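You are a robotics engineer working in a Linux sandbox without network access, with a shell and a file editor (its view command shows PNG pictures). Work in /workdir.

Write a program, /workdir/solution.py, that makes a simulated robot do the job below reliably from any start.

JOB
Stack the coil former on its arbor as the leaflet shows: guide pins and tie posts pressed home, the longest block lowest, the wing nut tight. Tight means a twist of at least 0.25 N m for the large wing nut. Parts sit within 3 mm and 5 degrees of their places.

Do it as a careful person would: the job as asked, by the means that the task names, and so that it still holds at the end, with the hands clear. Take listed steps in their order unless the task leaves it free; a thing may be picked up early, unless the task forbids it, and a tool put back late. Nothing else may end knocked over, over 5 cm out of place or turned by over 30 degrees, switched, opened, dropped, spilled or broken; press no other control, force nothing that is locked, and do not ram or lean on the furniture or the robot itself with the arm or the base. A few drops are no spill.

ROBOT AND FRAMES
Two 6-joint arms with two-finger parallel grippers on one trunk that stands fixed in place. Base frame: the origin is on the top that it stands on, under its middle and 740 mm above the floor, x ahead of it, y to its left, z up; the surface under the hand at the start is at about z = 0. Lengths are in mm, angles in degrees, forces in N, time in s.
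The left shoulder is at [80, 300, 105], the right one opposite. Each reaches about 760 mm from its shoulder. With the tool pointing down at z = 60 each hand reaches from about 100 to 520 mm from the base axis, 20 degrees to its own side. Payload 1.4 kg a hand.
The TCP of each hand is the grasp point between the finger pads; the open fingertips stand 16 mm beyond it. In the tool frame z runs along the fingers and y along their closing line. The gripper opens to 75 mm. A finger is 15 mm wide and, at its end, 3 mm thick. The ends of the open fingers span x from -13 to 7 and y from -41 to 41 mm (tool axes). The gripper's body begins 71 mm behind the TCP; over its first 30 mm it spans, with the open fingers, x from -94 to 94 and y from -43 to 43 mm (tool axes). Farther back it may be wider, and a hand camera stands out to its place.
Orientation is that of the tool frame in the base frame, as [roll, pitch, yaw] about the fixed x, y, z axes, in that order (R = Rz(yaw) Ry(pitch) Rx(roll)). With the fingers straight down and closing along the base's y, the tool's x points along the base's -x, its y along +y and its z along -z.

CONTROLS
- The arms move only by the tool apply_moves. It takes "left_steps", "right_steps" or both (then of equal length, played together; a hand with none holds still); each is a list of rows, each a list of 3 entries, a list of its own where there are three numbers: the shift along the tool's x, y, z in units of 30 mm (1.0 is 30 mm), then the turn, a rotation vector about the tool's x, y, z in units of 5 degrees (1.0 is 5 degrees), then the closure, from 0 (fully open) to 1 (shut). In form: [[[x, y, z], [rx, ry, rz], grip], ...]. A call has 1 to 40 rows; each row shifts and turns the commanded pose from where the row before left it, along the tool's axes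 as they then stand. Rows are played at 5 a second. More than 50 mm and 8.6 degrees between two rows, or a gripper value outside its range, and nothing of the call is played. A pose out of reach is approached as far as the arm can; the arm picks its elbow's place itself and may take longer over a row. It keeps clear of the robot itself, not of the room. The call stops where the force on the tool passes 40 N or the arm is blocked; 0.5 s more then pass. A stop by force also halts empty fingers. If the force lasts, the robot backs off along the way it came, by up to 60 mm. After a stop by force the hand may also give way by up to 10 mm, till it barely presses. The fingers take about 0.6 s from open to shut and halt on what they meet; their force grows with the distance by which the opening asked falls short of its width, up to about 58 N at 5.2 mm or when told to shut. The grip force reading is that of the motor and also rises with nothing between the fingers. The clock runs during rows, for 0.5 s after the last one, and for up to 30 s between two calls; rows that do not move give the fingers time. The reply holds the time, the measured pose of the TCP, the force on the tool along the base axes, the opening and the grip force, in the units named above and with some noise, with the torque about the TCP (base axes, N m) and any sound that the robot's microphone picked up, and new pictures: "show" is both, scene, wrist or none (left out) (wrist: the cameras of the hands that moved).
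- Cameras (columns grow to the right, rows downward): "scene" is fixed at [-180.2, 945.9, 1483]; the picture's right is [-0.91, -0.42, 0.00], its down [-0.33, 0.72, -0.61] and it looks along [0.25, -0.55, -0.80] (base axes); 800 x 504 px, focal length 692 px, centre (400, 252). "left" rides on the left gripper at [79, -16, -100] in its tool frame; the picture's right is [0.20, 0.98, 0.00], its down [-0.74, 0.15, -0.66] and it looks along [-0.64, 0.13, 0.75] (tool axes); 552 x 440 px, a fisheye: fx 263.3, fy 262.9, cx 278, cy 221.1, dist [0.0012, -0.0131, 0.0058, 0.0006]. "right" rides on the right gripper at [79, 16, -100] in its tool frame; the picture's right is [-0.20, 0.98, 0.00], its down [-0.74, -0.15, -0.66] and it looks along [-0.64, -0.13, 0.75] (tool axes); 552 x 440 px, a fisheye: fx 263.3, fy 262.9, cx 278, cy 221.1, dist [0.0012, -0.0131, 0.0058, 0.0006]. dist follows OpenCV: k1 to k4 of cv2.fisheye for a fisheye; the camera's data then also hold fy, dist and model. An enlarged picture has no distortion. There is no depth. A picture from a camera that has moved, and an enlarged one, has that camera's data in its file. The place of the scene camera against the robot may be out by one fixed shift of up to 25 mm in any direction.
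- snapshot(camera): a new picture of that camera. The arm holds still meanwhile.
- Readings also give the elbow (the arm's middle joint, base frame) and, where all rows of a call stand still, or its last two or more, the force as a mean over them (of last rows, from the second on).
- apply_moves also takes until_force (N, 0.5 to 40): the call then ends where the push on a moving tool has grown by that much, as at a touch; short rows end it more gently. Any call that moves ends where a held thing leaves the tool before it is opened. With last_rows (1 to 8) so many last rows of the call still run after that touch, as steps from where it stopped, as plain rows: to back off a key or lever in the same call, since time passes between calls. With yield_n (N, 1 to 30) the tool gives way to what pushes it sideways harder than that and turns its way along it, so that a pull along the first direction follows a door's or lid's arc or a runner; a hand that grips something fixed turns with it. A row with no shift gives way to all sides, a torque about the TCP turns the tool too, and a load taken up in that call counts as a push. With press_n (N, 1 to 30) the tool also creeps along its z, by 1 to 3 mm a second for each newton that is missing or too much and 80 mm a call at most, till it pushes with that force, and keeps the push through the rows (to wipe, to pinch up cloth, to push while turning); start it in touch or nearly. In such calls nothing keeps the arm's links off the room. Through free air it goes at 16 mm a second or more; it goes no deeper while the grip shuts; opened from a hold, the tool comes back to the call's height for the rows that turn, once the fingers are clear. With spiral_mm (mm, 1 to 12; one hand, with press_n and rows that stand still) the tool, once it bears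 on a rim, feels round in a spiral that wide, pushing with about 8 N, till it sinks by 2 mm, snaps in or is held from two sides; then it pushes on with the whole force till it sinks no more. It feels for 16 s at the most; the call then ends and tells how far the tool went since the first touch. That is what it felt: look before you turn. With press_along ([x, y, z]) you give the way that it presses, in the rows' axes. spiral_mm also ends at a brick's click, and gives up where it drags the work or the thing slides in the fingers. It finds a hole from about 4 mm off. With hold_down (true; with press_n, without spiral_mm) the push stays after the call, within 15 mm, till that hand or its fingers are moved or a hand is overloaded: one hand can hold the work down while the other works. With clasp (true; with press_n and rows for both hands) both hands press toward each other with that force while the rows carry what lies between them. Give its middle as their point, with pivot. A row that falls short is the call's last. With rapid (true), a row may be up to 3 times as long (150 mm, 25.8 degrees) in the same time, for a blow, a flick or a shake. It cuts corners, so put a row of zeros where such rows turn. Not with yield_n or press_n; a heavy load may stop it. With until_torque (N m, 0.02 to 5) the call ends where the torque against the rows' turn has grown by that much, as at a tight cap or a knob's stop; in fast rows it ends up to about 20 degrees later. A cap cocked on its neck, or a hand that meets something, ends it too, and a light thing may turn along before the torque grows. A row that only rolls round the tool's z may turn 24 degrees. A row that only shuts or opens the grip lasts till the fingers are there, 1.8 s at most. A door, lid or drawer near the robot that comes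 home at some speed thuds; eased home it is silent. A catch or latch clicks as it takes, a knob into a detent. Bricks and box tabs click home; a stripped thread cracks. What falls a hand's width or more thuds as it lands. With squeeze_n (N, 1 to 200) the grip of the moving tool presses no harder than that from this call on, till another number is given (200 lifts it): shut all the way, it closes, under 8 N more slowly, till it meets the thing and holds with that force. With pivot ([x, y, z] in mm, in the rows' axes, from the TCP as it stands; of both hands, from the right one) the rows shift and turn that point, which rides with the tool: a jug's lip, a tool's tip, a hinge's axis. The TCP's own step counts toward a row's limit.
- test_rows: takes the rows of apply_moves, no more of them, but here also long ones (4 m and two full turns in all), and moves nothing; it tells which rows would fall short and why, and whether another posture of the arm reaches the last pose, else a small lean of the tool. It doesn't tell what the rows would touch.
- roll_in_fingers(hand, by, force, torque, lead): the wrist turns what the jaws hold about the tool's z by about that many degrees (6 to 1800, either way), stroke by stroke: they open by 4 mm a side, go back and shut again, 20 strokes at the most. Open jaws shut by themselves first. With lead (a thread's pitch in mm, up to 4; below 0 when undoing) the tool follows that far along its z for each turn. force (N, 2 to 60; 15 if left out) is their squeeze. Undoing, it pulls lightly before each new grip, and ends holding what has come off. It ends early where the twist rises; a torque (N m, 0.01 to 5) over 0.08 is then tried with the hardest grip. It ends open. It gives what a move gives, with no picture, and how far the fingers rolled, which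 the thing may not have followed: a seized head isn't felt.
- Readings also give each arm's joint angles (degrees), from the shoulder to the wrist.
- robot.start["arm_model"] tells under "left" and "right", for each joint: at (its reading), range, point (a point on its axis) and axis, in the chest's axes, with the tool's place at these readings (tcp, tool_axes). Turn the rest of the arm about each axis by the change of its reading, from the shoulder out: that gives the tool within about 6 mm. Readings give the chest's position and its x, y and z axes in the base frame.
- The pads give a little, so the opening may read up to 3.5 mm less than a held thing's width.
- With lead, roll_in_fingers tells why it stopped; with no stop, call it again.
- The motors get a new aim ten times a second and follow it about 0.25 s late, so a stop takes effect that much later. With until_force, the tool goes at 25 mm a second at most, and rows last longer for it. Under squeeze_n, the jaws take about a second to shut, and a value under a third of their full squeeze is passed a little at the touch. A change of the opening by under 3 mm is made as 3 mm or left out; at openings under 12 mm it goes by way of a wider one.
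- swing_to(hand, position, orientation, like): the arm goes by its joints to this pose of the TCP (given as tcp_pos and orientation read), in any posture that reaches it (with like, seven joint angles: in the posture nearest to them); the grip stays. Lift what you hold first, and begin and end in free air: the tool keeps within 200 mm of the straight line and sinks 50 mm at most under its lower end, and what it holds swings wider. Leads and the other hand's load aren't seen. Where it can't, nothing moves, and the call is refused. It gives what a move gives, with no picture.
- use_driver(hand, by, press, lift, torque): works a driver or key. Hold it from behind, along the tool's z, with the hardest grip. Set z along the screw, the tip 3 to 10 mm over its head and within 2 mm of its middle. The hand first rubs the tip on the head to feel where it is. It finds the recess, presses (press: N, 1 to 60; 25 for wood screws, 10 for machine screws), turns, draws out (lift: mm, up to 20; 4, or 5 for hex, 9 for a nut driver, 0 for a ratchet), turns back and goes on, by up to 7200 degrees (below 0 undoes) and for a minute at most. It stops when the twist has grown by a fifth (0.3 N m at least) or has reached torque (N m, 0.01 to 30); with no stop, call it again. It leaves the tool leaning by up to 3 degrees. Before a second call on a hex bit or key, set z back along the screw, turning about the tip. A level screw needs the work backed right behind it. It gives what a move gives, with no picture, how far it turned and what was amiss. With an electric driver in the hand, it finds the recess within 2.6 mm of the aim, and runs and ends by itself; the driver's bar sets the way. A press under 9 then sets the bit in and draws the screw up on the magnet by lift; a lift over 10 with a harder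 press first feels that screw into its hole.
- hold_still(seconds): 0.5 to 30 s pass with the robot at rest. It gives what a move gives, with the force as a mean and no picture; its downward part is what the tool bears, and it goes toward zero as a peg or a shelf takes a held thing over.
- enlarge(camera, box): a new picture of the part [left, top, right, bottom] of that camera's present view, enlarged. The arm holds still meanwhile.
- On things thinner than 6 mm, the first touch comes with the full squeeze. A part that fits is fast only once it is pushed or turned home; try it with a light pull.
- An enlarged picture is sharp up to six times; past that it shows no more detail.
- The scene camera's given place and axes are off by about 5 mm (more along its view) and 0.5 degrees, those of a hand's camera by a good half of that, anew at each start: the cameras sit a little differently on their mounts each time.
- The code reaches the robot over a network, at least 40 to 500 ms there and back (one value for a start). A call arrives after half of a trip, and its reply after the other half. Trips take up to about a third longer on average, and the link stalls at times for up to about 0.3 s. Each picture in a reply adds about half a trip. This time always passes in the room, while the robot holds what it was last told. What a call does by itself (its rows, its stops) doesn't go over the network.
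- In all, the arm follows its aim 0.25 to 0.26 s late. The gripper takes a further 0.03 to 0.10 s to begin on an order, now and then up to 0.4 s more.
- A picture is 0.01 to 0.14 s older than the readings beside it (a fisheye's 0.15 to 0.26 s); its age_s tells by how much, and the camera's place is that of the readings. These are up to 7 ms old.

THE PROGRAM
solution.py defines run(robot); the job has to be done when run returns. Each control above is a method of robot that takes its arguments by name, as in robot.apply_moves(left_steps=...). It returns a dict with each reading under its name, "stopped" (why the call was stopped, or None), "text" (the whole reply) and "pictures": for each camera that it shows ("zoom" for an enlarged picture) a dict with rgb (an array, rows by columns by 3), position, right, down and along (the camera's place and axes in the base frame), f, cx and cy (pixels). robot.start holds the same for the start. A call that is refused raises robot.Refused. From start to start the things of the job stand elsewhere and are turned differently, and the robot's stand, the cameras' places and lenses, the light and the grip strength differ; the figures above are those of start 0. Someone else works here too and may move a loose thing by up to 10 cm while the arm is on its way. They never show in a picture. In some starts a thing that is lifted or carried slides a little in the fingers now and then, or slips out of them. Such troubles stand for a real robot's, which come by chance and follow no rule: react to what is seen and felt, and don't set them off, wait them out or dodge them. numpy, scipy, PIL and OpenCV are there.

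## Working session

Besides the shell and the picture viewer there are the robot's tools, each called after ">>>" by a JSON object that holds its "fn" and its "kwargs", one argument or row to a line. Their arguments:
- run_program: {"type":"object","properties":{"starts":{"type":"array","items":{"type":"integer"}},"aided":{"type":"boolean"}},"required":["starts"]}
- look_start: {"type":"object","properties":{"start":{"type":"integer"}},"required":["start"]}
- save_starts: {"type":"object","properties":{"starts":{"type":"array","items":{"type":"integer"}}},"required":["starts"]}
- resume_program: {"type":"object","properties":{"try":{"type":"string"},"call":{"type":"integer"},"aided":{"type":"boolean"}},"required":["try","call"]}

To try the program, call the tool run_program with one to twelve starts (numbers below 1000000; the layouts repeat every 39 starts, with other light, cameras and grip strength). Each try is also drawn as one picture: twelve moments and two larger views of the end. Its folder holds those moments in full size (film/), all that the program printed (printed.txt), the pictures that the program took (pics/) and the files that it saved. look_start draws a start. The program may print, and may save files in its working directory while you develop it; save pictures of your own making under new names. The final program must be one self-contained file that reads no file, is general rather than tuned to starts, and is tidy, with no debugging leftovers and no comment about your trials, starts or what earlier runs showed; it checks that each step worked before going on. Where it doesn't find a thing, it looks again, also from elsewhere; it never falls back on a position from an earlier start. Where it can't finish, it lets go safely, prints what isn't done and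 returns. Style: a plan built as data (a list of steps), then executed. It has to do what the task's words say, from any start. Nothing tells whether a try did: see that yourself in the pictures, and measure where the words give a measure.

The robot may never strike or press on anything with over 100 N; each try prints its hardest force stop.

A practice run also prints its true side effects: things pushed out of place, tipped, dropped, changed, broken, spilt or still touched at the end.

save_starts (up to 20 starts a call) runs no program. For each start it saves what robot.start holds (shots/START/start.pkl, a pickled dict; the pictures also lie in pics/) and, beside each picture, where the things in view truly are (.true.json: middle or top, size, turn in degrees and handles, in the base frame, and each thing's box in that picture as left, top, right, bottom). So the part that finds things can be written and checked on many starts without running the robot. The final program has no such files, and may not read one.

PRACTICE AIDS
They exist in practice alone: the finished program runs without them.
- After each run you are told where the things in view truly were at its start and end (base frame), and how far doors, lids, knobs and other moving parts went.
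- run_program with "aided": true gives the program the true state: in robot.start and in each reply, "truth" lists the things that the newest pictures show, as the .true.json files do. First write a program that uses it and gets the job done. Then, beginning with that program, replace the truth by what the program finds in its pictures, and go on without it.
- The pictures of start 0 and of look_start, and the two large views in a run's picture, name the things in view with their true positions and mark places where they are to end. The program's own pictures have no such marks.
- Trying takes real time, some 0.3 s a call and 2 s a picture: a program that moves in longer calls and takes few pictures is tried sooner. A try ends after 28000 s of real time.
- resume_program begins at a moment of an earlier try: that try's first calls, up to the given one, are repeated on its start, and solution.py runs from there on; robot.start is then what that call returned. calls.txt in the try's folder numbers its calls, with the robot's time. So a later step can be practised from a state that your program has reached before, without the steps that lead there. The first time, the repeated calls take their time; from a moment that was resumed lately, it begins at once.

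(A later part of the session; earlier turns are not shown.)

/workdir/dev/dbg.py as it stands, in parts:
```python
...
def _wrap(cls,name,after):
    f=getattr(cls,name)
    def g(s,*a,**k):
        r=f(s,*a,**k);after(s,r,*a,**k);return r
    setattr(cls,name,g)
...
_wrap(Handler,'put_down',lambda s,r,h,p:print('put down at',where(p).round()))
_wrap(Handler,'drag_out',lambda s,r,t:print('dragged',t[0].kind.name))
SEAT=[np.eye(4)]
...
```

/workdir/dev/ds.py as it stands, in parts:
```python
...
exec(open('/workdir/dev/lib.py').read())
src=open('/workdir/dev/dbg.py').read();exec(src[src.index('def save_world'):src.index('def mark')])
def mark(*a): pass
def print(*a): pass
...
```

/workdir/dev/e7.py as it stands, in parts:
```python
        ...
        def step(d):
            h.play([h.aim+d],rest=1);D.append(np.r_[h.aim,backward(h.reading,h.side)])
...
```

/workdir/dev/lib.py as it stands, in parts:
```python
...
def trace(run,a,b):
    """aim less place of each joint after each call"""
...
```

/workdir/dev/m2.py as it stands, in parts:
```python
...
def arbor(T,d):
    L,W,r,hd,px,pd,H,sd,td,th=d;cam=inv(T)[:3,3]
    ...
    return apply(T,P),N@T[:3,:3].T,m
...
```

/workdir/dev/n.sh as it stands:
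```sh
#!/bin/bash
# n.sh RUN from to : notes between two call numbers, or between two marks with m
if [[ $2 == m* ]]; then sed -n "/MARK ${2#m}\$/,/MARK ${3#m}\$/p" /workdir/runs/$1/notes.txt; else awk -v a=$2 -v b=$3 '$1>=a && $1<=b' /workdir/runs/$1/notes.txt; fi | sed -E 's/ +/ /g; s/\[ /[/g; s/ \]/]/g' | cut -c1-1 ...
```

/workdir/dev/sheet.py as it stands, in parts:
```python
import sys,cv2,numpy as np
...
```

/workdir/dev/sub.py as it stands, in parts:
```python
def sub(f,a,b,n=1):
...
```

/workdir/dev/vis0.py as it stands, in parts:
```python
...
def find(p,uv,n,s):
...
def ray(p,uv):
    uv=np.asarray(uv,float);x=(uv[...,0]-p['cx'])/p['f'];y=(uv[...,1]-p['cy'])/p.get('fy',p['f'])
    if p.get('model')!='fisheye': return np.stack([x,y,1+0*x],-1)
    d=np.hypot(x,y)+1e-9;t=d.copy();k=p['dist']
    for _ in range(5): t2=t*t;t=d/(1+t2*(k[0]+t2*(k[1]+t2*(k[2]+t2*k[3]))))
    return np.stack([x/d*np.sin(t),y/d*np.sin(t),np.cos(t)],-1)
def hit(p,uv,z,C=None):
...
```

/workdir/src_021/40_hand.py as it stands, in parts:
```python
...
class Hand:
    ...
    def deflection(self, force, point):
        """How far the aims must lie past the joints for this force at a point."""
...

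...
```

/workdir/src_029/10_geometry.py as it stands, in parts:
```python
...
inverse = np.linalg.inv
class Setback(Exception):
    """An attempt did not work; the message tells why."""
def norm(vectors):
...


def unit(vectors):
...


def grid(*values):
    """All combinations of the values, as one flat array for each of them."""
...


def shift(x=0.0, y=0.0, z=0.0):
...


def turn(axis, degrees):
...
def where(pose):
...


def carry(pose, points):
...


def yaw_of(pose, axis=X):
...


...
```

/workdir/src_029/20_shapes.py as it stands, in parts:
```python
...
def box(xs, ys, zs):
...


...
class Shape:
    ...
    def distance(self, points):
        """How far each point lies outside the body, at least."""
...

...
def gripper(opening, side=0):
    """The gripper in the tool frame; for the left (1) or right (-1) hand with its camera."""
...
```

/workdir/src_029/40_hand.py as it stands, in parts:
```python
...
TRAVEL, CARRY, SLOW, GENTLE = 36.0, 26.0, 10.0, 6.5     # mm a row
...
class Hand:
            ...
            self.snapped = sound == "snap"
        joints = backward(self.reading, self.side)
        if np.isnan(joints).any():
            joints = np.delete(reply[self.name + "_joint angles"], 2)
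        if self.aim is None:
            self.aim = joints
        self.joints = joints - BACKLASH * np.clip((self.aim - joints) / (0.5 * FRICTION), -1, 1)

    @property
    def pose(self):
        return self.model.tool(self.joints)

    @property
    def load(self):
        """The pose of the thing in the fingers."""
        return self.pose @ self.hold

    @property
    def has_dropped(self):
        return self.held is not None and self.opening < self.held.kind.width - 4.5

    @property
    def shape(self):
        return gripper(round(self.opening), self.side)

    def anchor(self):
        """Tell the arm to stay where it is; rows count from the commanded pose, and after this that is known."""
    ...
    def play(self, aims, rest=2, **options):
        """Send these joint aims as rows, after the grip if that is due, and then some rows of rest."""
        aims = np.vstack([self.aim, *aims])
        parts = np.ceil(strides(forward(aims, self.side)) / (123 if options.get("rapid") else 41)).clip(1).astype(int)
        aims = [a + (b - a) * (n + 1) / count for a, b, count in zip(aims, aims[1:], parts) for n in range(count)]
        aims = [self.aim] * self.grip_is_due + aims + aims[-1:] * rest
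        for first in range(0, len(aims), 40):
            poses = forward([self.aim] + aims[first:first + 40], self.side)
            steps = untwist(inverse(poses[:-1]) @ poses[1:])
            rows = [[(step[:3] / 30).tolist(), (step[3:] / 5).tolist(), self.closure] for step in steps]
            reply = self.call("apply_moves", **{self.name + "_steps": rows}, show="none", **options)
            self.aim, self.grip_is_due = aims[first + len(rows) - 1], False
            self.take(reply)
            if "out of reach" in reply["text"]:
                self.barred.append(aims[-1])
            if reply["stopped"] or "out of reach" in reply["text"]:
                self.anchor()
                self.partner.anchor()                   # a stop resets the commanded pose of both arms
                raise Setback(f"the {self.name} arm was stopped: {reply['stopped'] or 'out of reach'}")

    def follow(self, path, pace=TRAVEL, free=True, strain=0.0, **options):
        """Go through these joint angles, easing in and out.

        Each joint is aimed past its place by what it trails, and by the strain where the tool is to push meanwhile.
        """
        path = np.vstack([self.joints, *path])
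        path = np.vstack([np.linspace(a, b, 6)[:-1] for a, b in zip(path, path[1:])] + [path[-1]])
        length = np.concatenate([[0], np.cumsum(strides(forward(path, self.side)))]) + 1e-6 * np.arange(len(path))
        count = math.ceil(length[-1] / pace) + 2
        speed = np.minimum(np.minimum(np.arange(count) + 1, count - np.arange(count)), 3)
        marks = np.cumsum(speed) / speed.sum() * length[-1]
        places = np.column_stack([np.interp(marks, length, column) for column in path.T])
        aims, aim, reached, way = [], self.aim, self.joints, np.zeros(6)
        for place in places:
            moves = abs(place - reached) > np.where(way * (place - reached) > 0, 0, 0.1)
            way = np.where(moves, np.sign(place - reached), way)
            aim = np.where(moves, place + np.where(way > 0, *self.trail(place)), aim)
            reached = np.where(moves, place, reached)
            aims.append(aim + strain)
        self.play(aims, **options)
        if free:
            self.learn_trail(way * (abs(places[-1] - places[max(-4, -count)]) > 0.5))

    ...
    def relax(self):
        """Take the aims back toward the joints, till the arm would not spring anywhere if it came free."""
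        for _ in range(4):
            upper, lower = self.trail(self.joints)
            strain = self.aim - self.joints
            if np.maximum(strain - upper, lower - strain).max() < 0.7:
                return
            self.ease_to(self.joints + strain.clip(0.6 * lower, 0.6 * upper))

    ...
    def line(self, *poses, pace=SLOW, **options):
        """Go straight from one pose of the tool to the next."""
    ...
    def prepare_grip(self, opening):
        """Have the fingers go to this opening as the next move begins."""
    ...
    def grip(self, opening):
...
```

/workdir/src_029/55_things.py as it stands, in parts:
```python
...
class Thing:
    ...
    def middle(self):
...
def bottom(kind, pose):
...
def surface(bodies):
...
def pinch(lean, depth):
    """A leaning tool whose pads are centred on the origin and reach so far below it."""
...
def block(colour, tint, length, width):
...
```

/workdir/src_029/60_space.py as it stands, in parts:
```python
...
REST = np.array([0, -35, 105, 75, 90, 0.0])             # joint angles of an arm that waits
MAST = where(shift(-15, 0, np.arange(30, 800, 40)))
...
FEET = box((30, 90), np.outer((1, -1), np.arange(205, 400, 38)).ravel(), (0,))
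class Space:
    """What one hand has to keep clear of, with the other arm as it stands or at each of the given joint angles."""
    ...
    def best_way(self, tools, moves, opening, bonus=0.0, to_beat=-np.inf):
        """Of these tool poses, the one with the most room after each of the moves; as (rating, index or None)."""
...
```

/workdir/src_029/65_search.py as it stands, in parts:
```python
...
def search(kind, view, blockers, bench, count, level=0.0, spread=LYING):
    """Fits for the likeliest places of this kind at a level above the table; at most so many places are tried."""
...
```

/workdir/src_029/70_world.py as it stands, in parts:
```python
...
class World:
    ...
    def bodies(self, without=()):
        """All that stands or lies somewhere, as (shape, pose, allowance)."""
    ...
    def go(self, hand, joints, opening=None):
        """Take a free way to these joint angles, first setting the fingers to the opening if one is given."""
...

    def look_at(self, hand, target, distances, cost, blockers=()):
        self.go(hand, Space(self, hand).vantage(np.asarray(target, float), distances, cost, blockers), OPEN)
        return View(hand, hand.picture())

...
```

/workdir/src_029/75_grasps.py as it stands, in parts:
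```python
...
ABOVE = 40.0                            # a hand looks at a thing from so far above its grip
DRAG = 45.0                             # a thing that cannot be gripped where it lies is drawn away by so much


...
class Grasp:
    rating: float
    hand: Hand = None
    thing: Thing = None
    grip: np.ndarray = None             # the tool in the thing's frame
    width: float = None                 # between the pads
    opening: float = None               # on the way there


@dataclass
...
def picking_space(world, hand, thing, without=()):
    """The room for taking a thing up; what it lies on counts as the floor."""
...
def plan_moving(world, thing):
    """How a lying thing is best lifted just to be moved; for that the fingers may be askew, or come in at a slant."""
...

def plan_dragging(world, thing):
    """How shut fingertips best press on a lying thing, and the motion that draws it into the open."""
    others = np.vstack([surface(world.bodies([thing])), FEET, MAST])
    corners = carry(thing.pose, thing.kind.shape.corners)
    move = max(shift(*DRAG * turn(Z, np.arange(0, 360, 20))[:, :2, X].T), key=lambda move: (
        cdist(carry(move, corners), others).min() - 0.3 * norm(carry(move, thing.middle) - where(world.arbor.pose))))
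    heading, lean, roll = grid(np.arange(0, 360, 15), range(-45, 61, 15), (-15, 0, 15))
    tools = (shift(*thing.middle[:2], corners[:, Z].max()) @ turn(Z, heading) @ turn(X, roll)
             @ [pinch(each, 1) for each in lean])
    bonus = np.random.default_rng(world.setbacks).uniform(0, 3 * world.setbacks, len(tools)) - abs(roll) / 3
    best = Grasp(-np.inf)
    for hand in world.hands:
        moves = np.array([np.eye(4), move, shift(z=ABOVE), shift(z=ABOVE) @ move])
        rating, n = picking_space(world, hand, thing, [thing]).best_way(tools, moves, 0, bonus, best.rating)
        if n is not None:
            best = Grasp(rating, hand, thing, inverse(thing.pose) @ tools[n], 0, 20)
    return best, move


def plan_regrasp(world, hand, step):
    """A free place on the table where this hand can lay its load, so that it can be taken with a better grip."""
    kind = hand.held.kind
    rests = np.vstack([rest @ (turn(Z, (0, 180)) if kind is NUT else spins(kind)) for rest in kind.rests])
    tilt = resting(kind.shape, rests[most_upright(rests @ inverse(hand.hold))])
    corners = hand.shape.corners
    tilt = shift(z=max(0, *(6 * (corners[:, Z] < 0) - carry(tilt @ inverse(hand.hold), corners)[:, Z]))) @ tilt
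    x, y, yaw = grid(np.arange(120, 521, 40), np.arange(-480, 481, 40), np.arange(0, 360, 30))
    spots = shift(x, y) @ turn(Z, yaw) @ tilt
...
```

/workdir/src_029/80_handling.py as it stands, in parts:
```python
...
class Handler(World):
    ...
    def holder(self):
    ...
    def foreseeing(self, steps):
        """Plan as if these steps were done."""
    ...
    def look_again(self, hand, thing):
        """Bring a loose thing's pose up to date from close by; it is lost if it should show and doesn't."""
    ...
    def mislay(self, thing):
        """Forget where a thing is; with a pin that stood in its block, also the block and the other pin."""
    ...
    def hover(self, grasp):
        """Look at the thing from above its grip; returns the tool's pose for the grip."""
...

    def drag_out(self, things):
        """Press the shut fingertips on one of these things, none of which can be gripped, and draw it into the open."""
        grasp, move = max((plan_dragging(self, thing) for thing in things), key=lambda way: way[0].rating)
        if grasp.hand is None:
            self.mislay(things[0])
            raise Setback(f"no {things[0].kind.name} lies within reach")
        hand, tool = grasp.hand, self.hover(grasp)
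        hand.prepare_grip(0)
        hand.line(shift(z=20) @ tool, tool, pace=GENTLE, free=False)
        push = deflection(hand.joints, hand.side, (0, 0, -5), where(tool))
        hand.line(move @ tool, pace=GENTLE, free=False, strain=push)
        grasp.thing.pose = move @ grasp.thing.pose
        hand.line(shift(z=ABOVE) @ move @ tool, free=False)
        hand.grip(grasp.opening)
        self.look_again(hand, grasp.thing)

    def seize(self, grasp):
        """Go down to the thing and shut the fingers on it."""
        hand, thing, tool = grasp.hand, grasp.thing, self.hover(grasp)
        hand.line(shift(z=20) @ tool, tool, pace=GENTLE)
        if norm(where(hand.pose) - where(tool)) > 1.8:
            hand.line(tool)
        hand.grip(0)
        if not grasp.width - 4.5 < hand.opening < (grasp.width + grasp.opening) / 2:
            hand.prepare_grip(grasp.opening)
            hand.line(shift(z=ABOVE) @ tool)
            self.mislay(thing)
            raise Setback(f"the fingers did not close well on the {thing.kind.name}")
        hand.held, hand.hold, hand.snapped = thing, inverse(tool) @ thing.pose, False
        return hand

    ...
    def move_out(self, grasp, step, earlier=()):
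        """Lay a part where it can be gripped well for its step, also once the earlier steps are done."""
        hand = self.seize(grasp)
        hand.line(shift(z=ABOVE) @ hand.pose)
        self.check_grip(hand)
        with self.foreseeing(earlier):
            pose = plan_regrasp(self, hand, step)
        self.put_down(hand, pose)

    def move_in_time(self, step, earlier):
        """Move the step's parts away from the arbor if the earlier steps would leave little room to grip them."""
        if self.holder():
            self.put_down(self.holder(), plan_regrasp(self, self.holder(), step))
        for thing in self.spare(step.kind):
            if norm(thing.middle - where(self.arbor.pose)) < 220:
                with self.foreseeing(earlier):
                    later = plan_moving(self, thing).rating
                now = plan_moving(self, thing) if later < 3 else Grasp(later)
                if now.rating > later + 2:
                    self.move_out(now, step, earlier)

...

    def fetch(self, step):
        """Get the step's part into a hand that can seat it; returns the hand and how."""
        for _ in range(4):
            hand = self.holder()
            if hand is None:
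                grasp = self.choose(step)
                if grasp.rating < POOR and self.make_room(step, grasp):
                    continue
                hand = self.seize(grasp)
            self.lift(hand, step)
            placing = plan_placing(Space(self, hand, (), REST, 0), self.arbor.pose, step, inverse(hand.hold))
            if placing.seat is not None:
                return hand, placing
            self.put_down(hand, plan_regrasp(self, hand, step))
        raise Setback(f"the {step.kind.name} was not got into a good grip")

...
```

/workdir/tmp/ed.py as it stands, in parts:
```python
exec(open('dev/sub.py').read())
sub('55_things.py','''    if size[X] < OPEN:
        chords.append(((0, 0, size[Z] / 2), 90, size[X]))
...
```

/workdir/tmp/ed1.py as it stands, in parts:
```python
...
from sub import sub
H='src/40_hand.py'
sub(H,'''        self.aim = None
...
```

View /workdir/tmp/s.png

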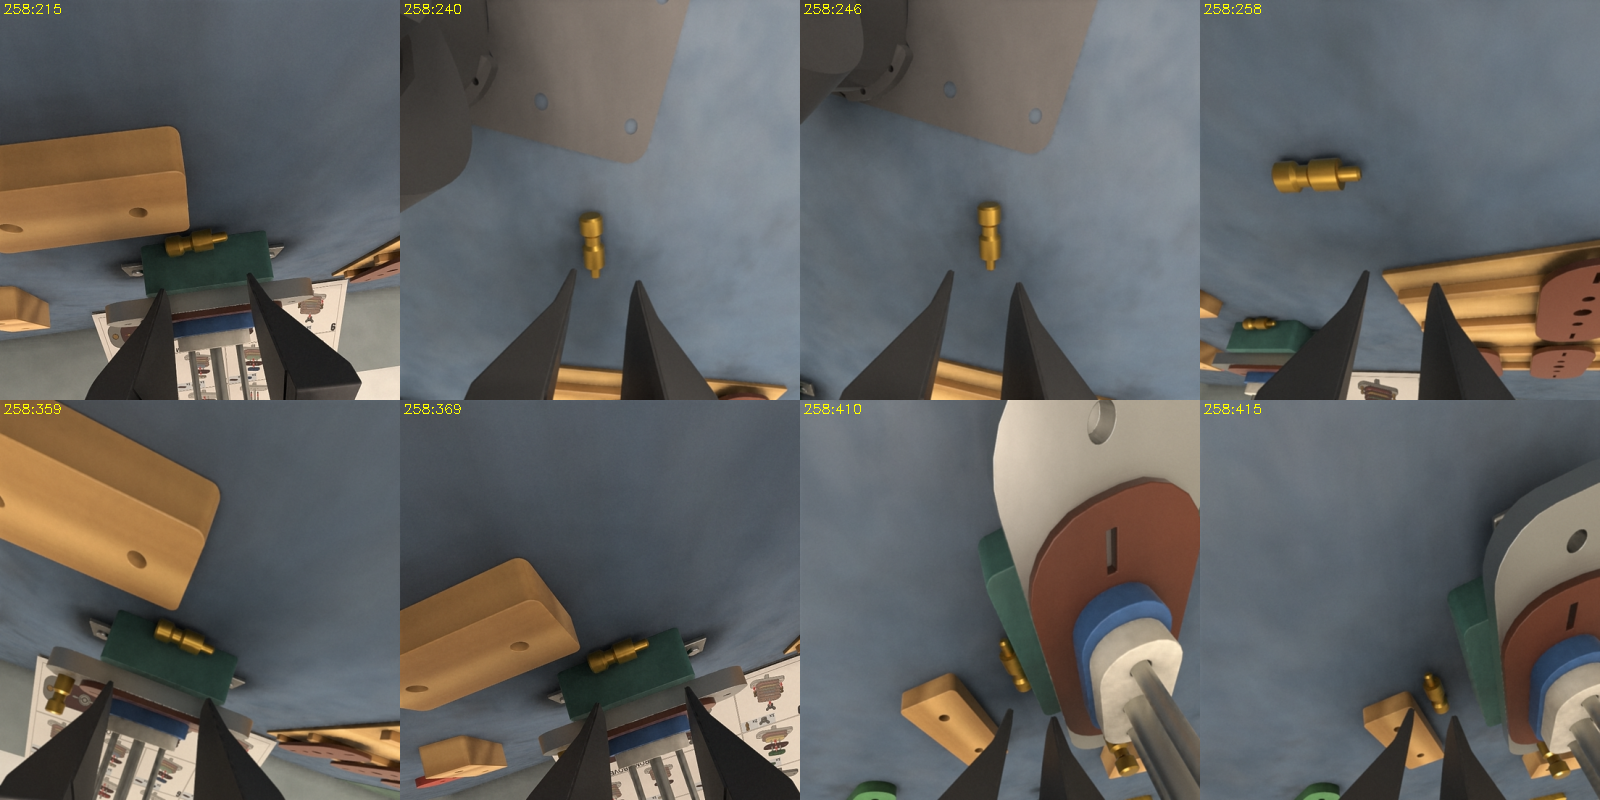

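```bash
cd /workdir && export OMP_NUM_THREADS=1 && cat > tmp/g3.py <<'E'
exec(open('/workdir/dev/lib.py').read())
for a,b in ((214,219),(368,373),(426,431),(245,251)): trace('029_start258',a,b);print()
E
python tmp/g3.py; grep -h "move out tie" runs/02[3-9]_*/notes.txt | grep -c "w 40"; for f in runs/02[3-9]_*/notes.txt; do grep -A3 "move out tie.*w 40" $f | grep -v again | cut -c1-110 | sed "s|^|${f:5:12} |" | grep -v 258 ; done | head -50
```

```text
214 r 13 q [ 67.9  42.   69.4  42.3 127.3  53.9] lag [ 0.3  1.2 -0.3 -0.7  1.   0.4] z 52.0 F [-1. -2.  0.] w 49.9 
216 r 10 q [ 67.5  44.   73.   36.  128.1  54.5] lag [-0.9  1.4  1.4 -1.5  0.6  0.2] z 23.7 F [-1. -0.  1.] w 49.9 
217 r 5 q [ 67.5  44.   73.1  35.9 128.   54.4] lag [-0.8  1.4  1.3 -1.4  0.6 -1.1] z 23.5 F [-3.  0.  4.] w 49.9 
218 r 3 q [ 67.4  44.   73.2  35.6 128.2  54.3] lag [-0.7  1.3  1.2 -1.1  0.4 -1. ] z 22.7 F [-2. -1.  2.] w 29.0 
219 r 10 q [ 67.   42.1  68.1  43.3 127.   54.1] lag [-0.4 -1.7 -1.   0.7 -0.  -0.8] z 57.9 F [ 0. -0.  0.] w 49.9 

368 r 15 q [ 67.7  40.8  71.4  39.6 127.6  66.4] lag [-0.1  1.1 -1.  -1.   0.9  0.3] z 57.1 F [-1. -3.  0.] w 49.9 
370 r 11 q [ 67.2  42.3  73.7  35.9 129.5  67.6] lag [-0.8  2.6  1.8 -2.5 -0.1  0.9] z 37.9 F [-5. -4.  9.] w 49.7 
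371 r 6 q [ 67.2  42.3  73.7  35.8 129.4  67.6] lag [-0.8  2.6  1.9 -2.5 -1.8  0.9] z 37.8 F [-5. -4.  9.] w 49.7 
372 r 3 q [ 67.1  43.5  74.7  32.1 127.3  68.3] lag [-0.6  1.4  0.9  1.2  0.4  0.2] z 25.3 F [-0.  0.  0.] w 0.0 
373 r 10 q [ 66.7  41.1  69.5  41.8 128.4  67.5] lag [-0.3 -1.3 -1.5  1.2  1.  -0.4] z 62.5 F [ 0. -1. -0.] w 50.6 

426 l 7 q [ 34.   -6.7 128.5  32.8 104.6  30. ] lag [-0.3  0.6  0.8 -1.1 -0.5 -0.5] z 56.0 F [ 1. -0.  1.] w 58.1 
428 l 11 q [ 33.9  -2.9 134.5  22.6 104.1  29.3] lag [-0.2  0.6  1.2 -1.4 -0.4 -0.5] z 18.0 F [ 0. -0.  1.] w 58.1 
429 l 3 q [ 33.9  -2.9 134.6  22.3 104.   29.1] lag [-0.2  0.6  1.1 -1.1 -0.3 -0.2] z 17.8 F [-1.  0.  2.] w 38.3 
430 l 9 q [ 33.8  -6.7 127.8  32.9 103.9  29. ] lag [-0.1 -1.3 -0.6  0.1 -0.3 -0.2] z 59.2 F [ 0. -0. -1.] w 38.3 
431 l 17 q [ 31.1   4.2 116.   60.   90.5 -28.2] lag [-0.4  0.7 -0.9  0.3  0.5 -0.6] z 57.3 F [-2.  0. -1.] w 38.3 

245 l 8 q [-43.4 -16.9 134.8  69.   81.8 -41.4] lag [-0.3  0.6  0.6 -0.5 -0.7 -0.5] z 59.4 F [ 0. -1.  1.] w 30.6 
247 l 11 q [-42.2 -13.2 141.8  59.   82.4 -40.8] lag [ 0.3  0.6  0.9 -1.1  0.5  0.5] z 20.5 F [-0. -0.  4.] w 30.4 
248 l 5 q [-42.2 -13.2 141.8  59.   82.4 -40.9] lag [ 0.2 -0.4  1.  -1.2  0.5 -0.7] z 20.6 F [-1.  0.  3.] w 30.4 
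249 l 3 q [-42.1 -13.5 142.1  58.7  82.5 -40.9] lag [ 0.1 -0.1  0.7 -0.9  0.4 -0.7] z 20.1 F [1. 1. 2.] w 11.4 
250 l 9 q [-41.9 -16.9 134.2  70.3  82.5 -41. ] lag [-0.1 -0.5 -1.   0.7  0.4 -0.6] z 63.1 F [-1. -0. -2.] w 11.4 
251 l 22 q [ -8.8 -13.7 124.9  65.7  88.2 -41.7] lag [ 40.9  24.5 -16.4  -6.6   7.6  -0.9] z 86.6 F [-1.  1.  0.] w 0.0 stopped in row 8 (left hand): the held t

20
024_start192 639 1208s move out tie post right 14 at [ 475. -199.    5.] w 40 58.0 tilt 15 roll 0 skew 89
024_start192 653 1256s put down at [180. 160.   6.]
027_start208 208 470s move out tie post right 15 at [ 202. -237.    6.] w 40 58.0 tilt 0 roll 0 skew 90
027_start208 218 514s put down at [ 250. -217.    6.]
027_start213 463 1038s move out tie post right 8 at [ 190. -262.    6.] w 40 58.0 tilt 30 roll 0 skew 90
027_start213 475 1083s put down at [150.  63.   6.]
027_start219 243 719s move out tie post left -13 at [341. 162.   6.] w 40 50.0 tilt 45 roll 0 skew 75
027_start219 246 758s Setback: the tie post is no longer where it was.
027_start219 254 780s move out tie post left -12 at [341. 163.   6.] w 40 50.0 tilt 45 roll 0 skew 75
027_start219 264 841s put down at [377. 290.   6.]
027_start233 338 753s move out tie post left 19 at [281. 204.   6.] w 40 58.0 tilt 0 roll 0 skew 90
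027_start233 351 795s put down at [230.  17.   6.]
027_start233 --
027_start233 373 845s move out tie post left 15 at [246. 269.   5.] w 40 58.0 tilt 0 roll 0 skew 89
027_start233 384 875s put down at [330. 263.   6.]
029_start237 186 407s move out tie post right 17 at [288. -98.   6.] w 40 58.0 tilt 0 roll 0 skew 90
029_start237 196 435s put down at [ 360. -260.    6.]
029_start251 195 431s move out tie post left -7 at [340. 123.   6.] w 40 58.0 tilt 30 roll 0 skew 75
029_start251 206 481s put down at [337.  90.   6.]
029_start268 199 459s move out tie post left 13 at [519.  69.   6.] w 40 58.0 tilt 15 roll 0 skew 90
029_start268 210 493s put down at [257. -30.   6.]
029_start270 194 430s move out tie post right 14 at [ 481. -202.    1.] w 40 58.0 tilt 15 roll 0 skew 90
029_start270 204 465s put down at [337. -30.   6.]
```

```bash
cd /workdir && dev/n.sh 029_start271 mc m4 | grep -v "dip\|seated" | head -50; dev/n.sh 029_start271 m13 m15 | grep -v "dip\|seated\|load"; grep -h "move out" runs/02[79]_*/notes.txt | sed -E 's/.*move out ([a-z]+) [a-z]+ [a-z]+ (-?[0-9]+).*/\2 \1/' | sort -n | tr '\n' ','
```

```text
126 293s MARK c
126 293s move out tie post left -18 at [447. -22. 2.] w 13 23.0 tilt 25 roll -20 skew 0
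129 331s again 0.84 [0. -0. 0. -0. -0. 0.]
138 354s again 0.79 [0.9 2. -1.1 -0.1 -0.4 0.]
138 354s put down at [297. 30. 6.]
138 354s MARK 2
138 354s choose plate left 16 lean 40 [-6. 0. 15.] at [331. 255. 17.]
140 360s again 0.93 [-3.6 0.3 -1.7 0. 0.2 -0.1]
144 368s load 0.86 [1. 0.4 -0.8 -0.1 0.2 -0.2] w 55.0
144 368s placing 10 low 18
148 377s load 0.83 [-0.2 -0.2 -0. -0.2 0.5 -0.3] w 55.0 at [1.5 -0.3 151.7 0.9 -0.1 0.2] F -0.75
152 383s load 0.81 [-1.1 0. -0.4 -0.4 0.5 -0.1] w 55.0 at [0.7 2.5 127.3 0.9 0.4 0.3] F 0.5
165 404s MARK 3
165 404s move out blue block right -13 at [72. -166. 4.] w 32 42.0 tilt 30 roll 0 skew 15
169 424s Setback: the right arm was stopped: out of reach.
170 427s move out blue block right -24 at [72. -166. 4.] w 32 50.0 tilt 18 roll 10 skew 30
172 448s Setback: the right arm did not get where it was sent.
173 450s move out blue block right -25 at [72. -166. 4.] w 32 50.0 tilt 31 roll 10 skew 30
175 461s again 0.88 [-2.4 -1.1 1. 0.2 0.4 0.3]
178 464s Setback: the right arm was stopped: out of reach.
180 483s again 0.94 [-0.4 -3.1 1.5 1.2 -0.8 -0.4]
181 486s torque [-0.04 0.01 0.04] yaw 134.4 w 0.0 F [0. 0. 4.]
182 489s torque [0. -0.07 0.01] yaw 134.8 w 0.0 F [0. -3. 4.]
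183 491s torque [0.04 -0.02 0.] yaw 134.4 w 0.0 F [0. -0. -1.]
185 493s again 0.93 [0.2 -0.6 0.2 0.3 -0.3 2.8]
185 493s dragged blue block
185 493s choose blue block right 18 lean 30 [-4. 0. 19.] at [61. -126. 7.]
187 500s again 0.93 [2.2 1.8 0.8 -1. 0.2 0.2]
191 507s load 0.87 [-0.8 -0.1 -0.7 -0.5 0.3 -0.2] w 31.2
191 507s placing 7 low 26
195 519s load 0.91 [0.2 -0.2 -0.1 -0.1 0.2 0.4] w 31.2 at [1.8 -2.2 145.3 -0.3 -0.3 -0.3] F -1.4
203 534s MARK 4
228 586s MARK 13
228 586s choose tie post right 18 lean 65 [-11. 0. 37.] at [131. -47. 11.]
231 599s again 0.81 [2.1 -0.9 -4.8 -0.6 -0.1 0.]
235 606s placing 15 low -10.0
244 627s HEARD snap
246 632s MARK 14
246 632s choose tie post left 17 lean -50 [-11. -3. 40.] at [280. 38. 5.]
250 643s again 0.86 [-1.1 -0.6 -1.7 -0.2 0.4 0.]
255 651s placing 15 low -10.0
265 670s rub 3
269 684s HEARD snap
271 689s MARK 15
-25 blue,-24 blue,-18 tie,-15 wing,-13 blue,-13 tie,-12 tie,-8 wing,-7 tie,-6 tie,-5 red,-5 tie,-5 wing,-4 wing,-3 tie,-2 tie,-1 tie,-1 tie,-1 tie,0 blue,2 tie,3 tie,3 tie,5 tie,5 wing,6 green,6 green,6 white,7 tie,7 tie,7 wing,8 tie,9 tie,10 wing,12 tie,12 tie,13 tie,14 red,14 tie,14 tie,14 tie,15 blue,15 red,15 tie,15 tie,15 tie,15 tie,15 tie,15 tie,15 tie,15 tie,15 tie,15 white,15 white,17 tie,17 tie,17 tie,19 tie,19 tie,19 tie,24 tie,39 tie,
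```

```bash
cd /workdir && cat dev/sub.py; grep -n "REST" src/*.py | cut -c1-150; cat src/10_geometry.py
```

```text
def sub(f,a,b,n=1):
    f='/workdir/'+('' if '/' in f else 'src/')+f;s=open(f).read();assert a in s,(f,a);open(f,'w').write(s.replace(a,b) if n==0 else s.replace(a,b,n))
def block(f,a,b,new):
    f='/workdir/'+('' if '/' in f else 'src/')+f;s=open(f).read();i=s.index(a);j=s.index(b,i) if b else len(s);open(f,'w').write(s[:i]+new+s[j:])
src/60_space.py:4:REST = np.array([0, -35, 105, 75, 90, 0.0])             # joint angles of an arm that waits
src/60_space.py:67:            nodes = np.vstack([*lifts, REST, scattered])
src/70_world.py:91:                                lambda joints, sight: abs(steepness(sight) - 48) + 0.1 * norm(joints - REST))
src/70_world.py:106:            unlike = cdist(joints * weights, np.array([REST] + [view.joints for view in views]) * weights).min(1)
src/70_world.py:131:        self.go(right, REST)
src/70_world.py:133:        self.go(left, REST)
src/70_world.py:235:                self.go(hand.partner, REST)
src/75_grasps.py:53:    return Space(world, hand, without, REST, 0 if stands else min(level, 0.85 * level))
src/75_grasps.py:133:    here = Space(world, hand, others=REST, floor=0)
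src/75_grasps.py:140:    spaces = {taker: Space(world, taker, others=REST, floor=0) for taker in world.hands}
src/80_handling.py:38:            space = Space(self, hand, things, REST, 0)
src/80_handling.py:78:        self.go(hand.partner, REST)
src/80_handling.py:208:        self.go(hand.partner, REST)
src/80_handling.py:259:            placing = plan_placing(Space(self, hand, (), REST, 0), self.arbor.pose, step, inverse(hand.hold))
src/85_steps.py:76:        self.go(hand.partner, REST)
src/85_steps.py:188:            self.go(hand, REST)
src/85_steps.py:192:                    abs(steepness(sight) - 25 - 5 * self.setbacks) + 0.05 * norm(joints - REST)), self.bodies()), OPEN)
src/85_steps.py:232:        ways = {hand: Space(self, hand, [nut], REST, 0).best_way(tools, moves, ROUND_WINGS, bonus) for hand in self.hands}
src/85_steps.py:243:        self.go(hand.partner, REST)
src/85_steps.py:277:                self.go(hand, REST)
"""Stack the coil former on its arbor as the leaflet shows.

The hand cameras find every part by colour and fit its known shape to the edges in the picture.  Sightings of
the arbor correct the arms' readings as the work goes on.  Grips and paths are searched in a model of the table,
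and each step of PLAN is checked by sight before the next begins.

Lengths are in mm, angles in degrees, forces in N.  A pose is a 4 x 4 matrix; most helpers take stacks of them.
"""
import contextlib
import functools
import itertools
import math
import re
from dataclasses import dataclass, field, replace

import cv2
import numpy as np
from scipy.sparse.csgraph import dijkstra
from scipy.spatial import ConvexHull
from scipy.spatial.distance import cdist
from scipy.spatial.transform import Rotation

# ---------------------------------------------------------------------------------------------------- geometry

RAD = math.pi / 180
X, Y, Z = 0, 1, 2
inverse = np.linalg.inv


class Setback(Exception):
    """An attempt did not work; the message tells why."""


def norm(vectors):
    return np.linalg.norm(vectors, axis=-1)


def unit(vectors):
    return vectors / (norm(vectors)[..., None] + 1e-12)


def grid(*values):
    """All combinations of the values, as one flat array for each of them."""
    return [axis.ravel() for axis in np.meshgrid(*values, indexing="ij")]


def shift(x=0.0, y=0.0, z=0.0):
    offset = np.stack(np.broadcast_arrays(x, y, z), -1)
    pose = np.zeros(offset.shape[:-1] + (4, 4)) + np.eye(4)
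    pose[..., :3, 3] = offset
    return pose


def turn(axis, degrees):
    angle = np.asarray(degrees, float) * RAD
    pose = np.zeros(angle.shape + (4, 4)) + np.eye(4)
    i, j = (axis + 1) % 3, (axis + 2) % 3
    pose[..., i, i] = pose[..., j, j] = np.cos(angle)
    pose[..., j, i], pose[..., i, j] = np.sin(angle), -np.sin(angle)
    return pose


def twist(motion):
    """The pose for a shift and a rotation vector, six numbers in all."""
    motion = np.asarray(motion, float)
    pose = shift(*np.moveaxis(motion[..., :3], -1, 0))
    rotation = Rotation.from_rotvec(motion[..., 3:].reshape(-1, 3), degrees=True)
    pose[..., :3, :3] = rotation.as_matrix().reshape(pose.shape[:-2] + (3, 3))
    return pose


def untwist(pose):
    vector = Rotation.from_matrix(pose[..., :3, :3].reshape(-1, 3, 3)).as_rotvec(degrees=True)
    return np.concatenate([where(pose), vector.reshape(pose.shape[:-2] + (3,))], -1)


def where(pose):
    return pose[..., :3, 3]


def carry(pose, points):
    return np.asarray(points, float) @ pose[:3, :3].T + pose[:3, 3]


def yaw_of(pose, axis=X):
    return np.degrees(np.arctan2(pose[..., 1, axis], pose[..., 0, axis]))


def about(frame, angles, rise=0.0):
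    """Motions round and along the z axis of a frame."""
    return frame @ shift(z=rise) @ turn(Z, angles) @ inverse(frame)


def between(start, end, fractions):
    """Poses on the straight way from one pose to another."""
    return start @ twist(np.outer(fractions, untwist(inverse(start) @ end)))


def tool_pose(heading, lean, roll=0.0):
    """Fingers down, camera looking along the heading; a lean swings the fingers ahead and lowers the camera."""
    return turn(Z, heading) @ turn(Y, 180 - np.asarray(lean, float)) @ turn(X, roll)
```

```bash
cd /workdir && cat > tmp/e1.py <<'E'
exec(open('dev/sub.py').read())
import re,glob
for f in glob.glob('src/*.py'):
    s=open(f).read();t=re.sub(r'self\.go\(([a-z.]+), REST\)',r'self.park(\1)',s)
    if t!=s: open(f,'w').write(t)
sub('70_world.py','''    def look_at(self''','''    def rest(self, hand):
        """The joint angles in which an arm waits; it swings outward the more the arbor stands on its side."""
        outward = 0 if self.arbor.pose is None else np.clip(15 + hand.side * self.arbor.pose[Y, 3] / 5, 0, 50)
        return REST - [outward, 0, 0, 0, 0, 0]

    def park(self, hand):
        self.go(hand, self.rest(hand))

    def room(self, hand, without=(), floor=0):
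        """The space that a hand has to work in while the other waits."""
        return Space(self, hand, without, self.rest(hand.partner), floor)

    def look_at(self''')
sub('60_space.py','# joint angles of an arm that waits','# joint angles of an arm that is drawn in')
sub('75_grasps.py','Space(world, hand, without, REST, 0 if stands','world.room(hand, without, 0 if stands')
sub('75_grasps.py','Space(world, hand, others=REST, floor=0)','world.room(hand)')
sub('75_grasps.py','Space(world, taker, others=REST, floor=0)','world.room(taker)')
sub('80_handling.py','Space(self, hand, things, REST, 0)','self.room(hand, things)')
sub('80_handling.py','Space(self, hand, (), REST, 0)','self.room(hand)')
sub('85_steps.py','Space(self, hand, [nut], REST, 0)','self.room(hand, [nut])')

# shoving
sub('75_grasps.py','''DRAG = 45.0                             # a thing that cannot be gripped where it lies is drawn away by so much
''','''CRAMPED = 3.0                           # a way to lift a thing that rates lower has little room
''')
sub('75_grasps.py','''    opening: float = None               # on the way there
''','''    opening: float = None               # on the way there
    shove: np.ndarray = None            # the tool's motion, where the thing is to be pushed and not lifted
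''')
block('75_grasps.py','def plan_dragging','def plan_regrasp','''def plan_shoving(world, thing):
    """How shut fingertips best push a lying thing into the open: a flat one by its top, a round one by an end."""
    kind, cloud = thing.kind, carry(thing.pose, thing.kind.shape.cloud)
    yaw, outward = yaw_of(thing.pose, kind.long_axis), unit(thing.middle - where(world.arbor.pose))
    turns, length, spare = (20, 45, -2) if kind.is_flat else (180, 70, 3)
    ways = turn(Z, yaw + np.arange(0, 360, turns))[:, :3, X]
    others = np.vstack([surface(world.bodies([thing])), FEET, MAST])
    merits = np.array([cdist(cloud[::3] + length * way, others).min() - 14 * way @ outward for way in ways])
    aside, heading, lean, roll = grid((-3, 0, 3), range(0, 360, 15), range(-45, 61, 15), (-15, 0, 15))
    pinches = {each: pinch(each, 1) for each in set(lean)}
    hands = turn(Z, yaw) @ shift(y=aside) @ turn(Z, heading) @ turn(X, roll) @ [pinches[each] for each in lean]
    whim = np.random.default_rng(world.setbacks).uniform(0, 3 * world.setbacks, len(hands))
    best = Grasp(-np.inf)
    for way, merit in sorted(zip(ways, merits - merits.max()), key=lambda pair: -pair[1])[:2]:
        behind = thing.middle - (kind.shape.middle[Z] + 13) * way
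        spot = (*thing.middle[:2], cloud[:, Z].max()) if kind.is_flat else (*behind[:2], cloud[:, Z].min() + 2)
        tools = shift(*spot) @ hands
        fits = np.array([gripper(0).distance(carry(back, cloud[::3])).min() > spare for back in inverse(tools)])
        bonus = np.where(fits, whim + max(merit, -40) / 8 - abs(aside) - abs(roll) / 5 - 8 * kind.is_flat, -np.inf)
        moves = shift(*box(np.linspace(0, length, 3), (0,), (0, ABOVE)).dot([way, way, (0, 0, 1)]).T)
        for hand in world.hands:
            rating, n = picking_space(world, hand, thing, [thing]).best_way(tools, moves, 0, bonus, best.rating)
            if n is not None:
                best = Grasp(rating, hand, thing, inverse(thing.pose) @ tools[n], 0, 20,
                             inverse(tools[n]) @ shift(*length * way) @ tools[n])
    return best


def plan_freeing(world, thing):
    """How a lying thing is best got out of where it is."""
    lifting = plan_moving(world, thing)
    if lifting.rating > CRAMPED or lifting.hand and bottom(thing.kind, thing.pose) > 10:
        return lifting
    return max(lifting, plan_shoving(world, thing), key=lambda way: way.rating)


''')
sub('55_things.py','''    @property
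    def long_axis(self):
        return X if self.spin == 180 else Z
''','''    @property
    def is_flat(self):
        return self.spin == 180

    @property
    def long_axis(self):
        return X if self.is_flat else Z
''')
block('80_handling.py','    def drag_out','    def seize','''    def shove(self, grasp):
        """Push a thing along the table with the shut fingertips."""
        hand, thing, tool = grasp.hand, grasp.thing, self.hover(grasp)
        hand.prepare_grip(0)
        hand.line(shift(z=20) @ tool, tool, pace=GENTLE, free=False)
        push = deflection(hand.joints, hand.side, (0, 0, -5 * thing.kind.is_flat), where(tool))
        if (hand.pose - tool)[Z, 3] < 8:
            hand.line(tool @ grasp.shove, pace=GENTLE, free=False, strain=push)
            thing.pose, tool = tool @ grasp.shove @ inverse(tool) @ thing.pose, tool @ grasp.shove
        hand.line(shift(z=ABOVE) @ tool, free=False)
        hand.grip(grasp.opening)
        self.look_again(hand, thing)

''')
sub('80_handling.py','if not grasp.width - 4.5 < hand.opening','if not thing.kind.width - 4.5 < hand.opening')
sub('80_handling.py','''also once the earlier steps are done."""
        hand = self.seize(grasp)
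''','''also once the earlier steps are done."""
        if grasp.shove is not None:
            return self.shove(grasp)
        hand = self.seize(grasp)
''')
block('80_handling.py','        for thing in self.spare(step.kind):\n            if norm(thing.middle - where(self.arbor.pose)) < 220','    def fetch','''        for thing, _ in itertools.product(self.spare(step.kind), range(3)):
            if norm(thing.middle - where(self.arbor.pose)) < 220:
                with self.foreseeing(earlier):
                    later = plan_moving(self, thing).rating
                now = plan_freeing(self, thing) if later < CRAMPED else Grasp(later)
                if now.rating > later + 2:
                    self.move_out(now, step, earlier)

    def make_room(self, step, grasp):
        """Move a part for this step into the open if that is much easier than this grasp; returns whether it was."""
        lying = [thing for thing in self.spare(step.kind) if thing.middle[Z] < 40]
        rough = max((plan_freeing(self, thing) for thing in lying), key=lambda way: way.rating, default=grasp)
        if rough.rating > grasp.rating + 25:
            self.move_out(rough, step)
            return True
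        if grasp.hand is None and lying:
            self.mislay(lying[0])
            raise Setback(f"no {step.kind.name} lies within reach")
        return False

''')
sub('80_handling.py','''        for _ in range(4):
            hand = self.holder()''','''        for _ in range(5):
            hand = self.holder()''')

# retreat from the limiter
block('40_hand.py','''            if "out of reach" in reply["text"]:
                self.barred''','    def follow','''            short = re.search(r"out of reach\\D*(\\d+)", reply["text"])
            if reply["stopped"] or short:
                self.anchor()
                self.partner.anchor()                   # a stop resets the commanded pose of both arms
            if short:
                self.barred.append(aims[-1])
                if first + int(short[1]) > 2:
                    self.play(aims[first + int(short[1]) - 3::-1][:4], rest=0)          # back the way it came
            if reply["stopped"] or short:
                raise Setback(f"the {self.name} arm was stopped: {reply['stopped'] or 'out of reach'}")

''')
sub('dev/dbg.py',"_wrap(Handler,'drag_out',lambda s,r,t:print('dragged',t[0].kind.name))","_wrap(Handler,'shove',lambda s,r,g:print('shoved',g.thing.kind.name,g.thing.middle.round()))")
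E
python tmp/e1.py; grep -n "def box" -A6 src/20_shapes.py; grep -ho "out of reach[^)]\{0,110\}" runs/02*/calls.txt | head -3; export OMP_NUM_THREADS=1; cat > tmp/g4.py <<'E'
import pickle,glob,re,collections
C=collections.Counter()
for f in glob.glob('/workdir/runs/02[2-9]_*/log.pkl'):
    try: L=pickle.load(open(f,'rb'))
    except Exception: continue
    for nm,k,r in L[1:]:
        if not isinstance(r,str) and 'out of reach' in r['text']:
            t=r['text'];i=t.find('out of reach');C[nm,re.sub(r'[\d.]+','#',t[i:t.find('\n',i)])[:170],bool(r['stopped'])]+=1
for k,v in C.most_common(20): print(v,k)
E
python tmp/g4.py
```

```text
3:def box(xs, ys, zs):
4-    return np.column_stack(grid(xs, ys, zs)).astype(float)
5-
6-
7-def slab(length, width, radius, low, high):
8-    """The corners of a plate with rounded ends."""
9-    angles = np.linspace(0, 90, 9) * RAD
39 ('apply_moves', "out of reach, approached as far as the arm can: row # (row #: the arm would meet the robot's body; short by # mm and # degrees)", False)
28 ('apply_moves', 'out of reach, approached as far as the arm can: row # (row #: the arm would meet the other arm; short by # mm and # degrees)', False)
3 ('apply_moves', 'out of reach, approached as far as the arm can: row # (row #: joint # at its end (# is at the shoulder); short by # mm and # degrees)', False)
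1 ('apply_moves', "out of reach, approached as far as the arm can: row # (row #: the arm can't take that pose from this posture; short by # mm and # degrees)", False)
```

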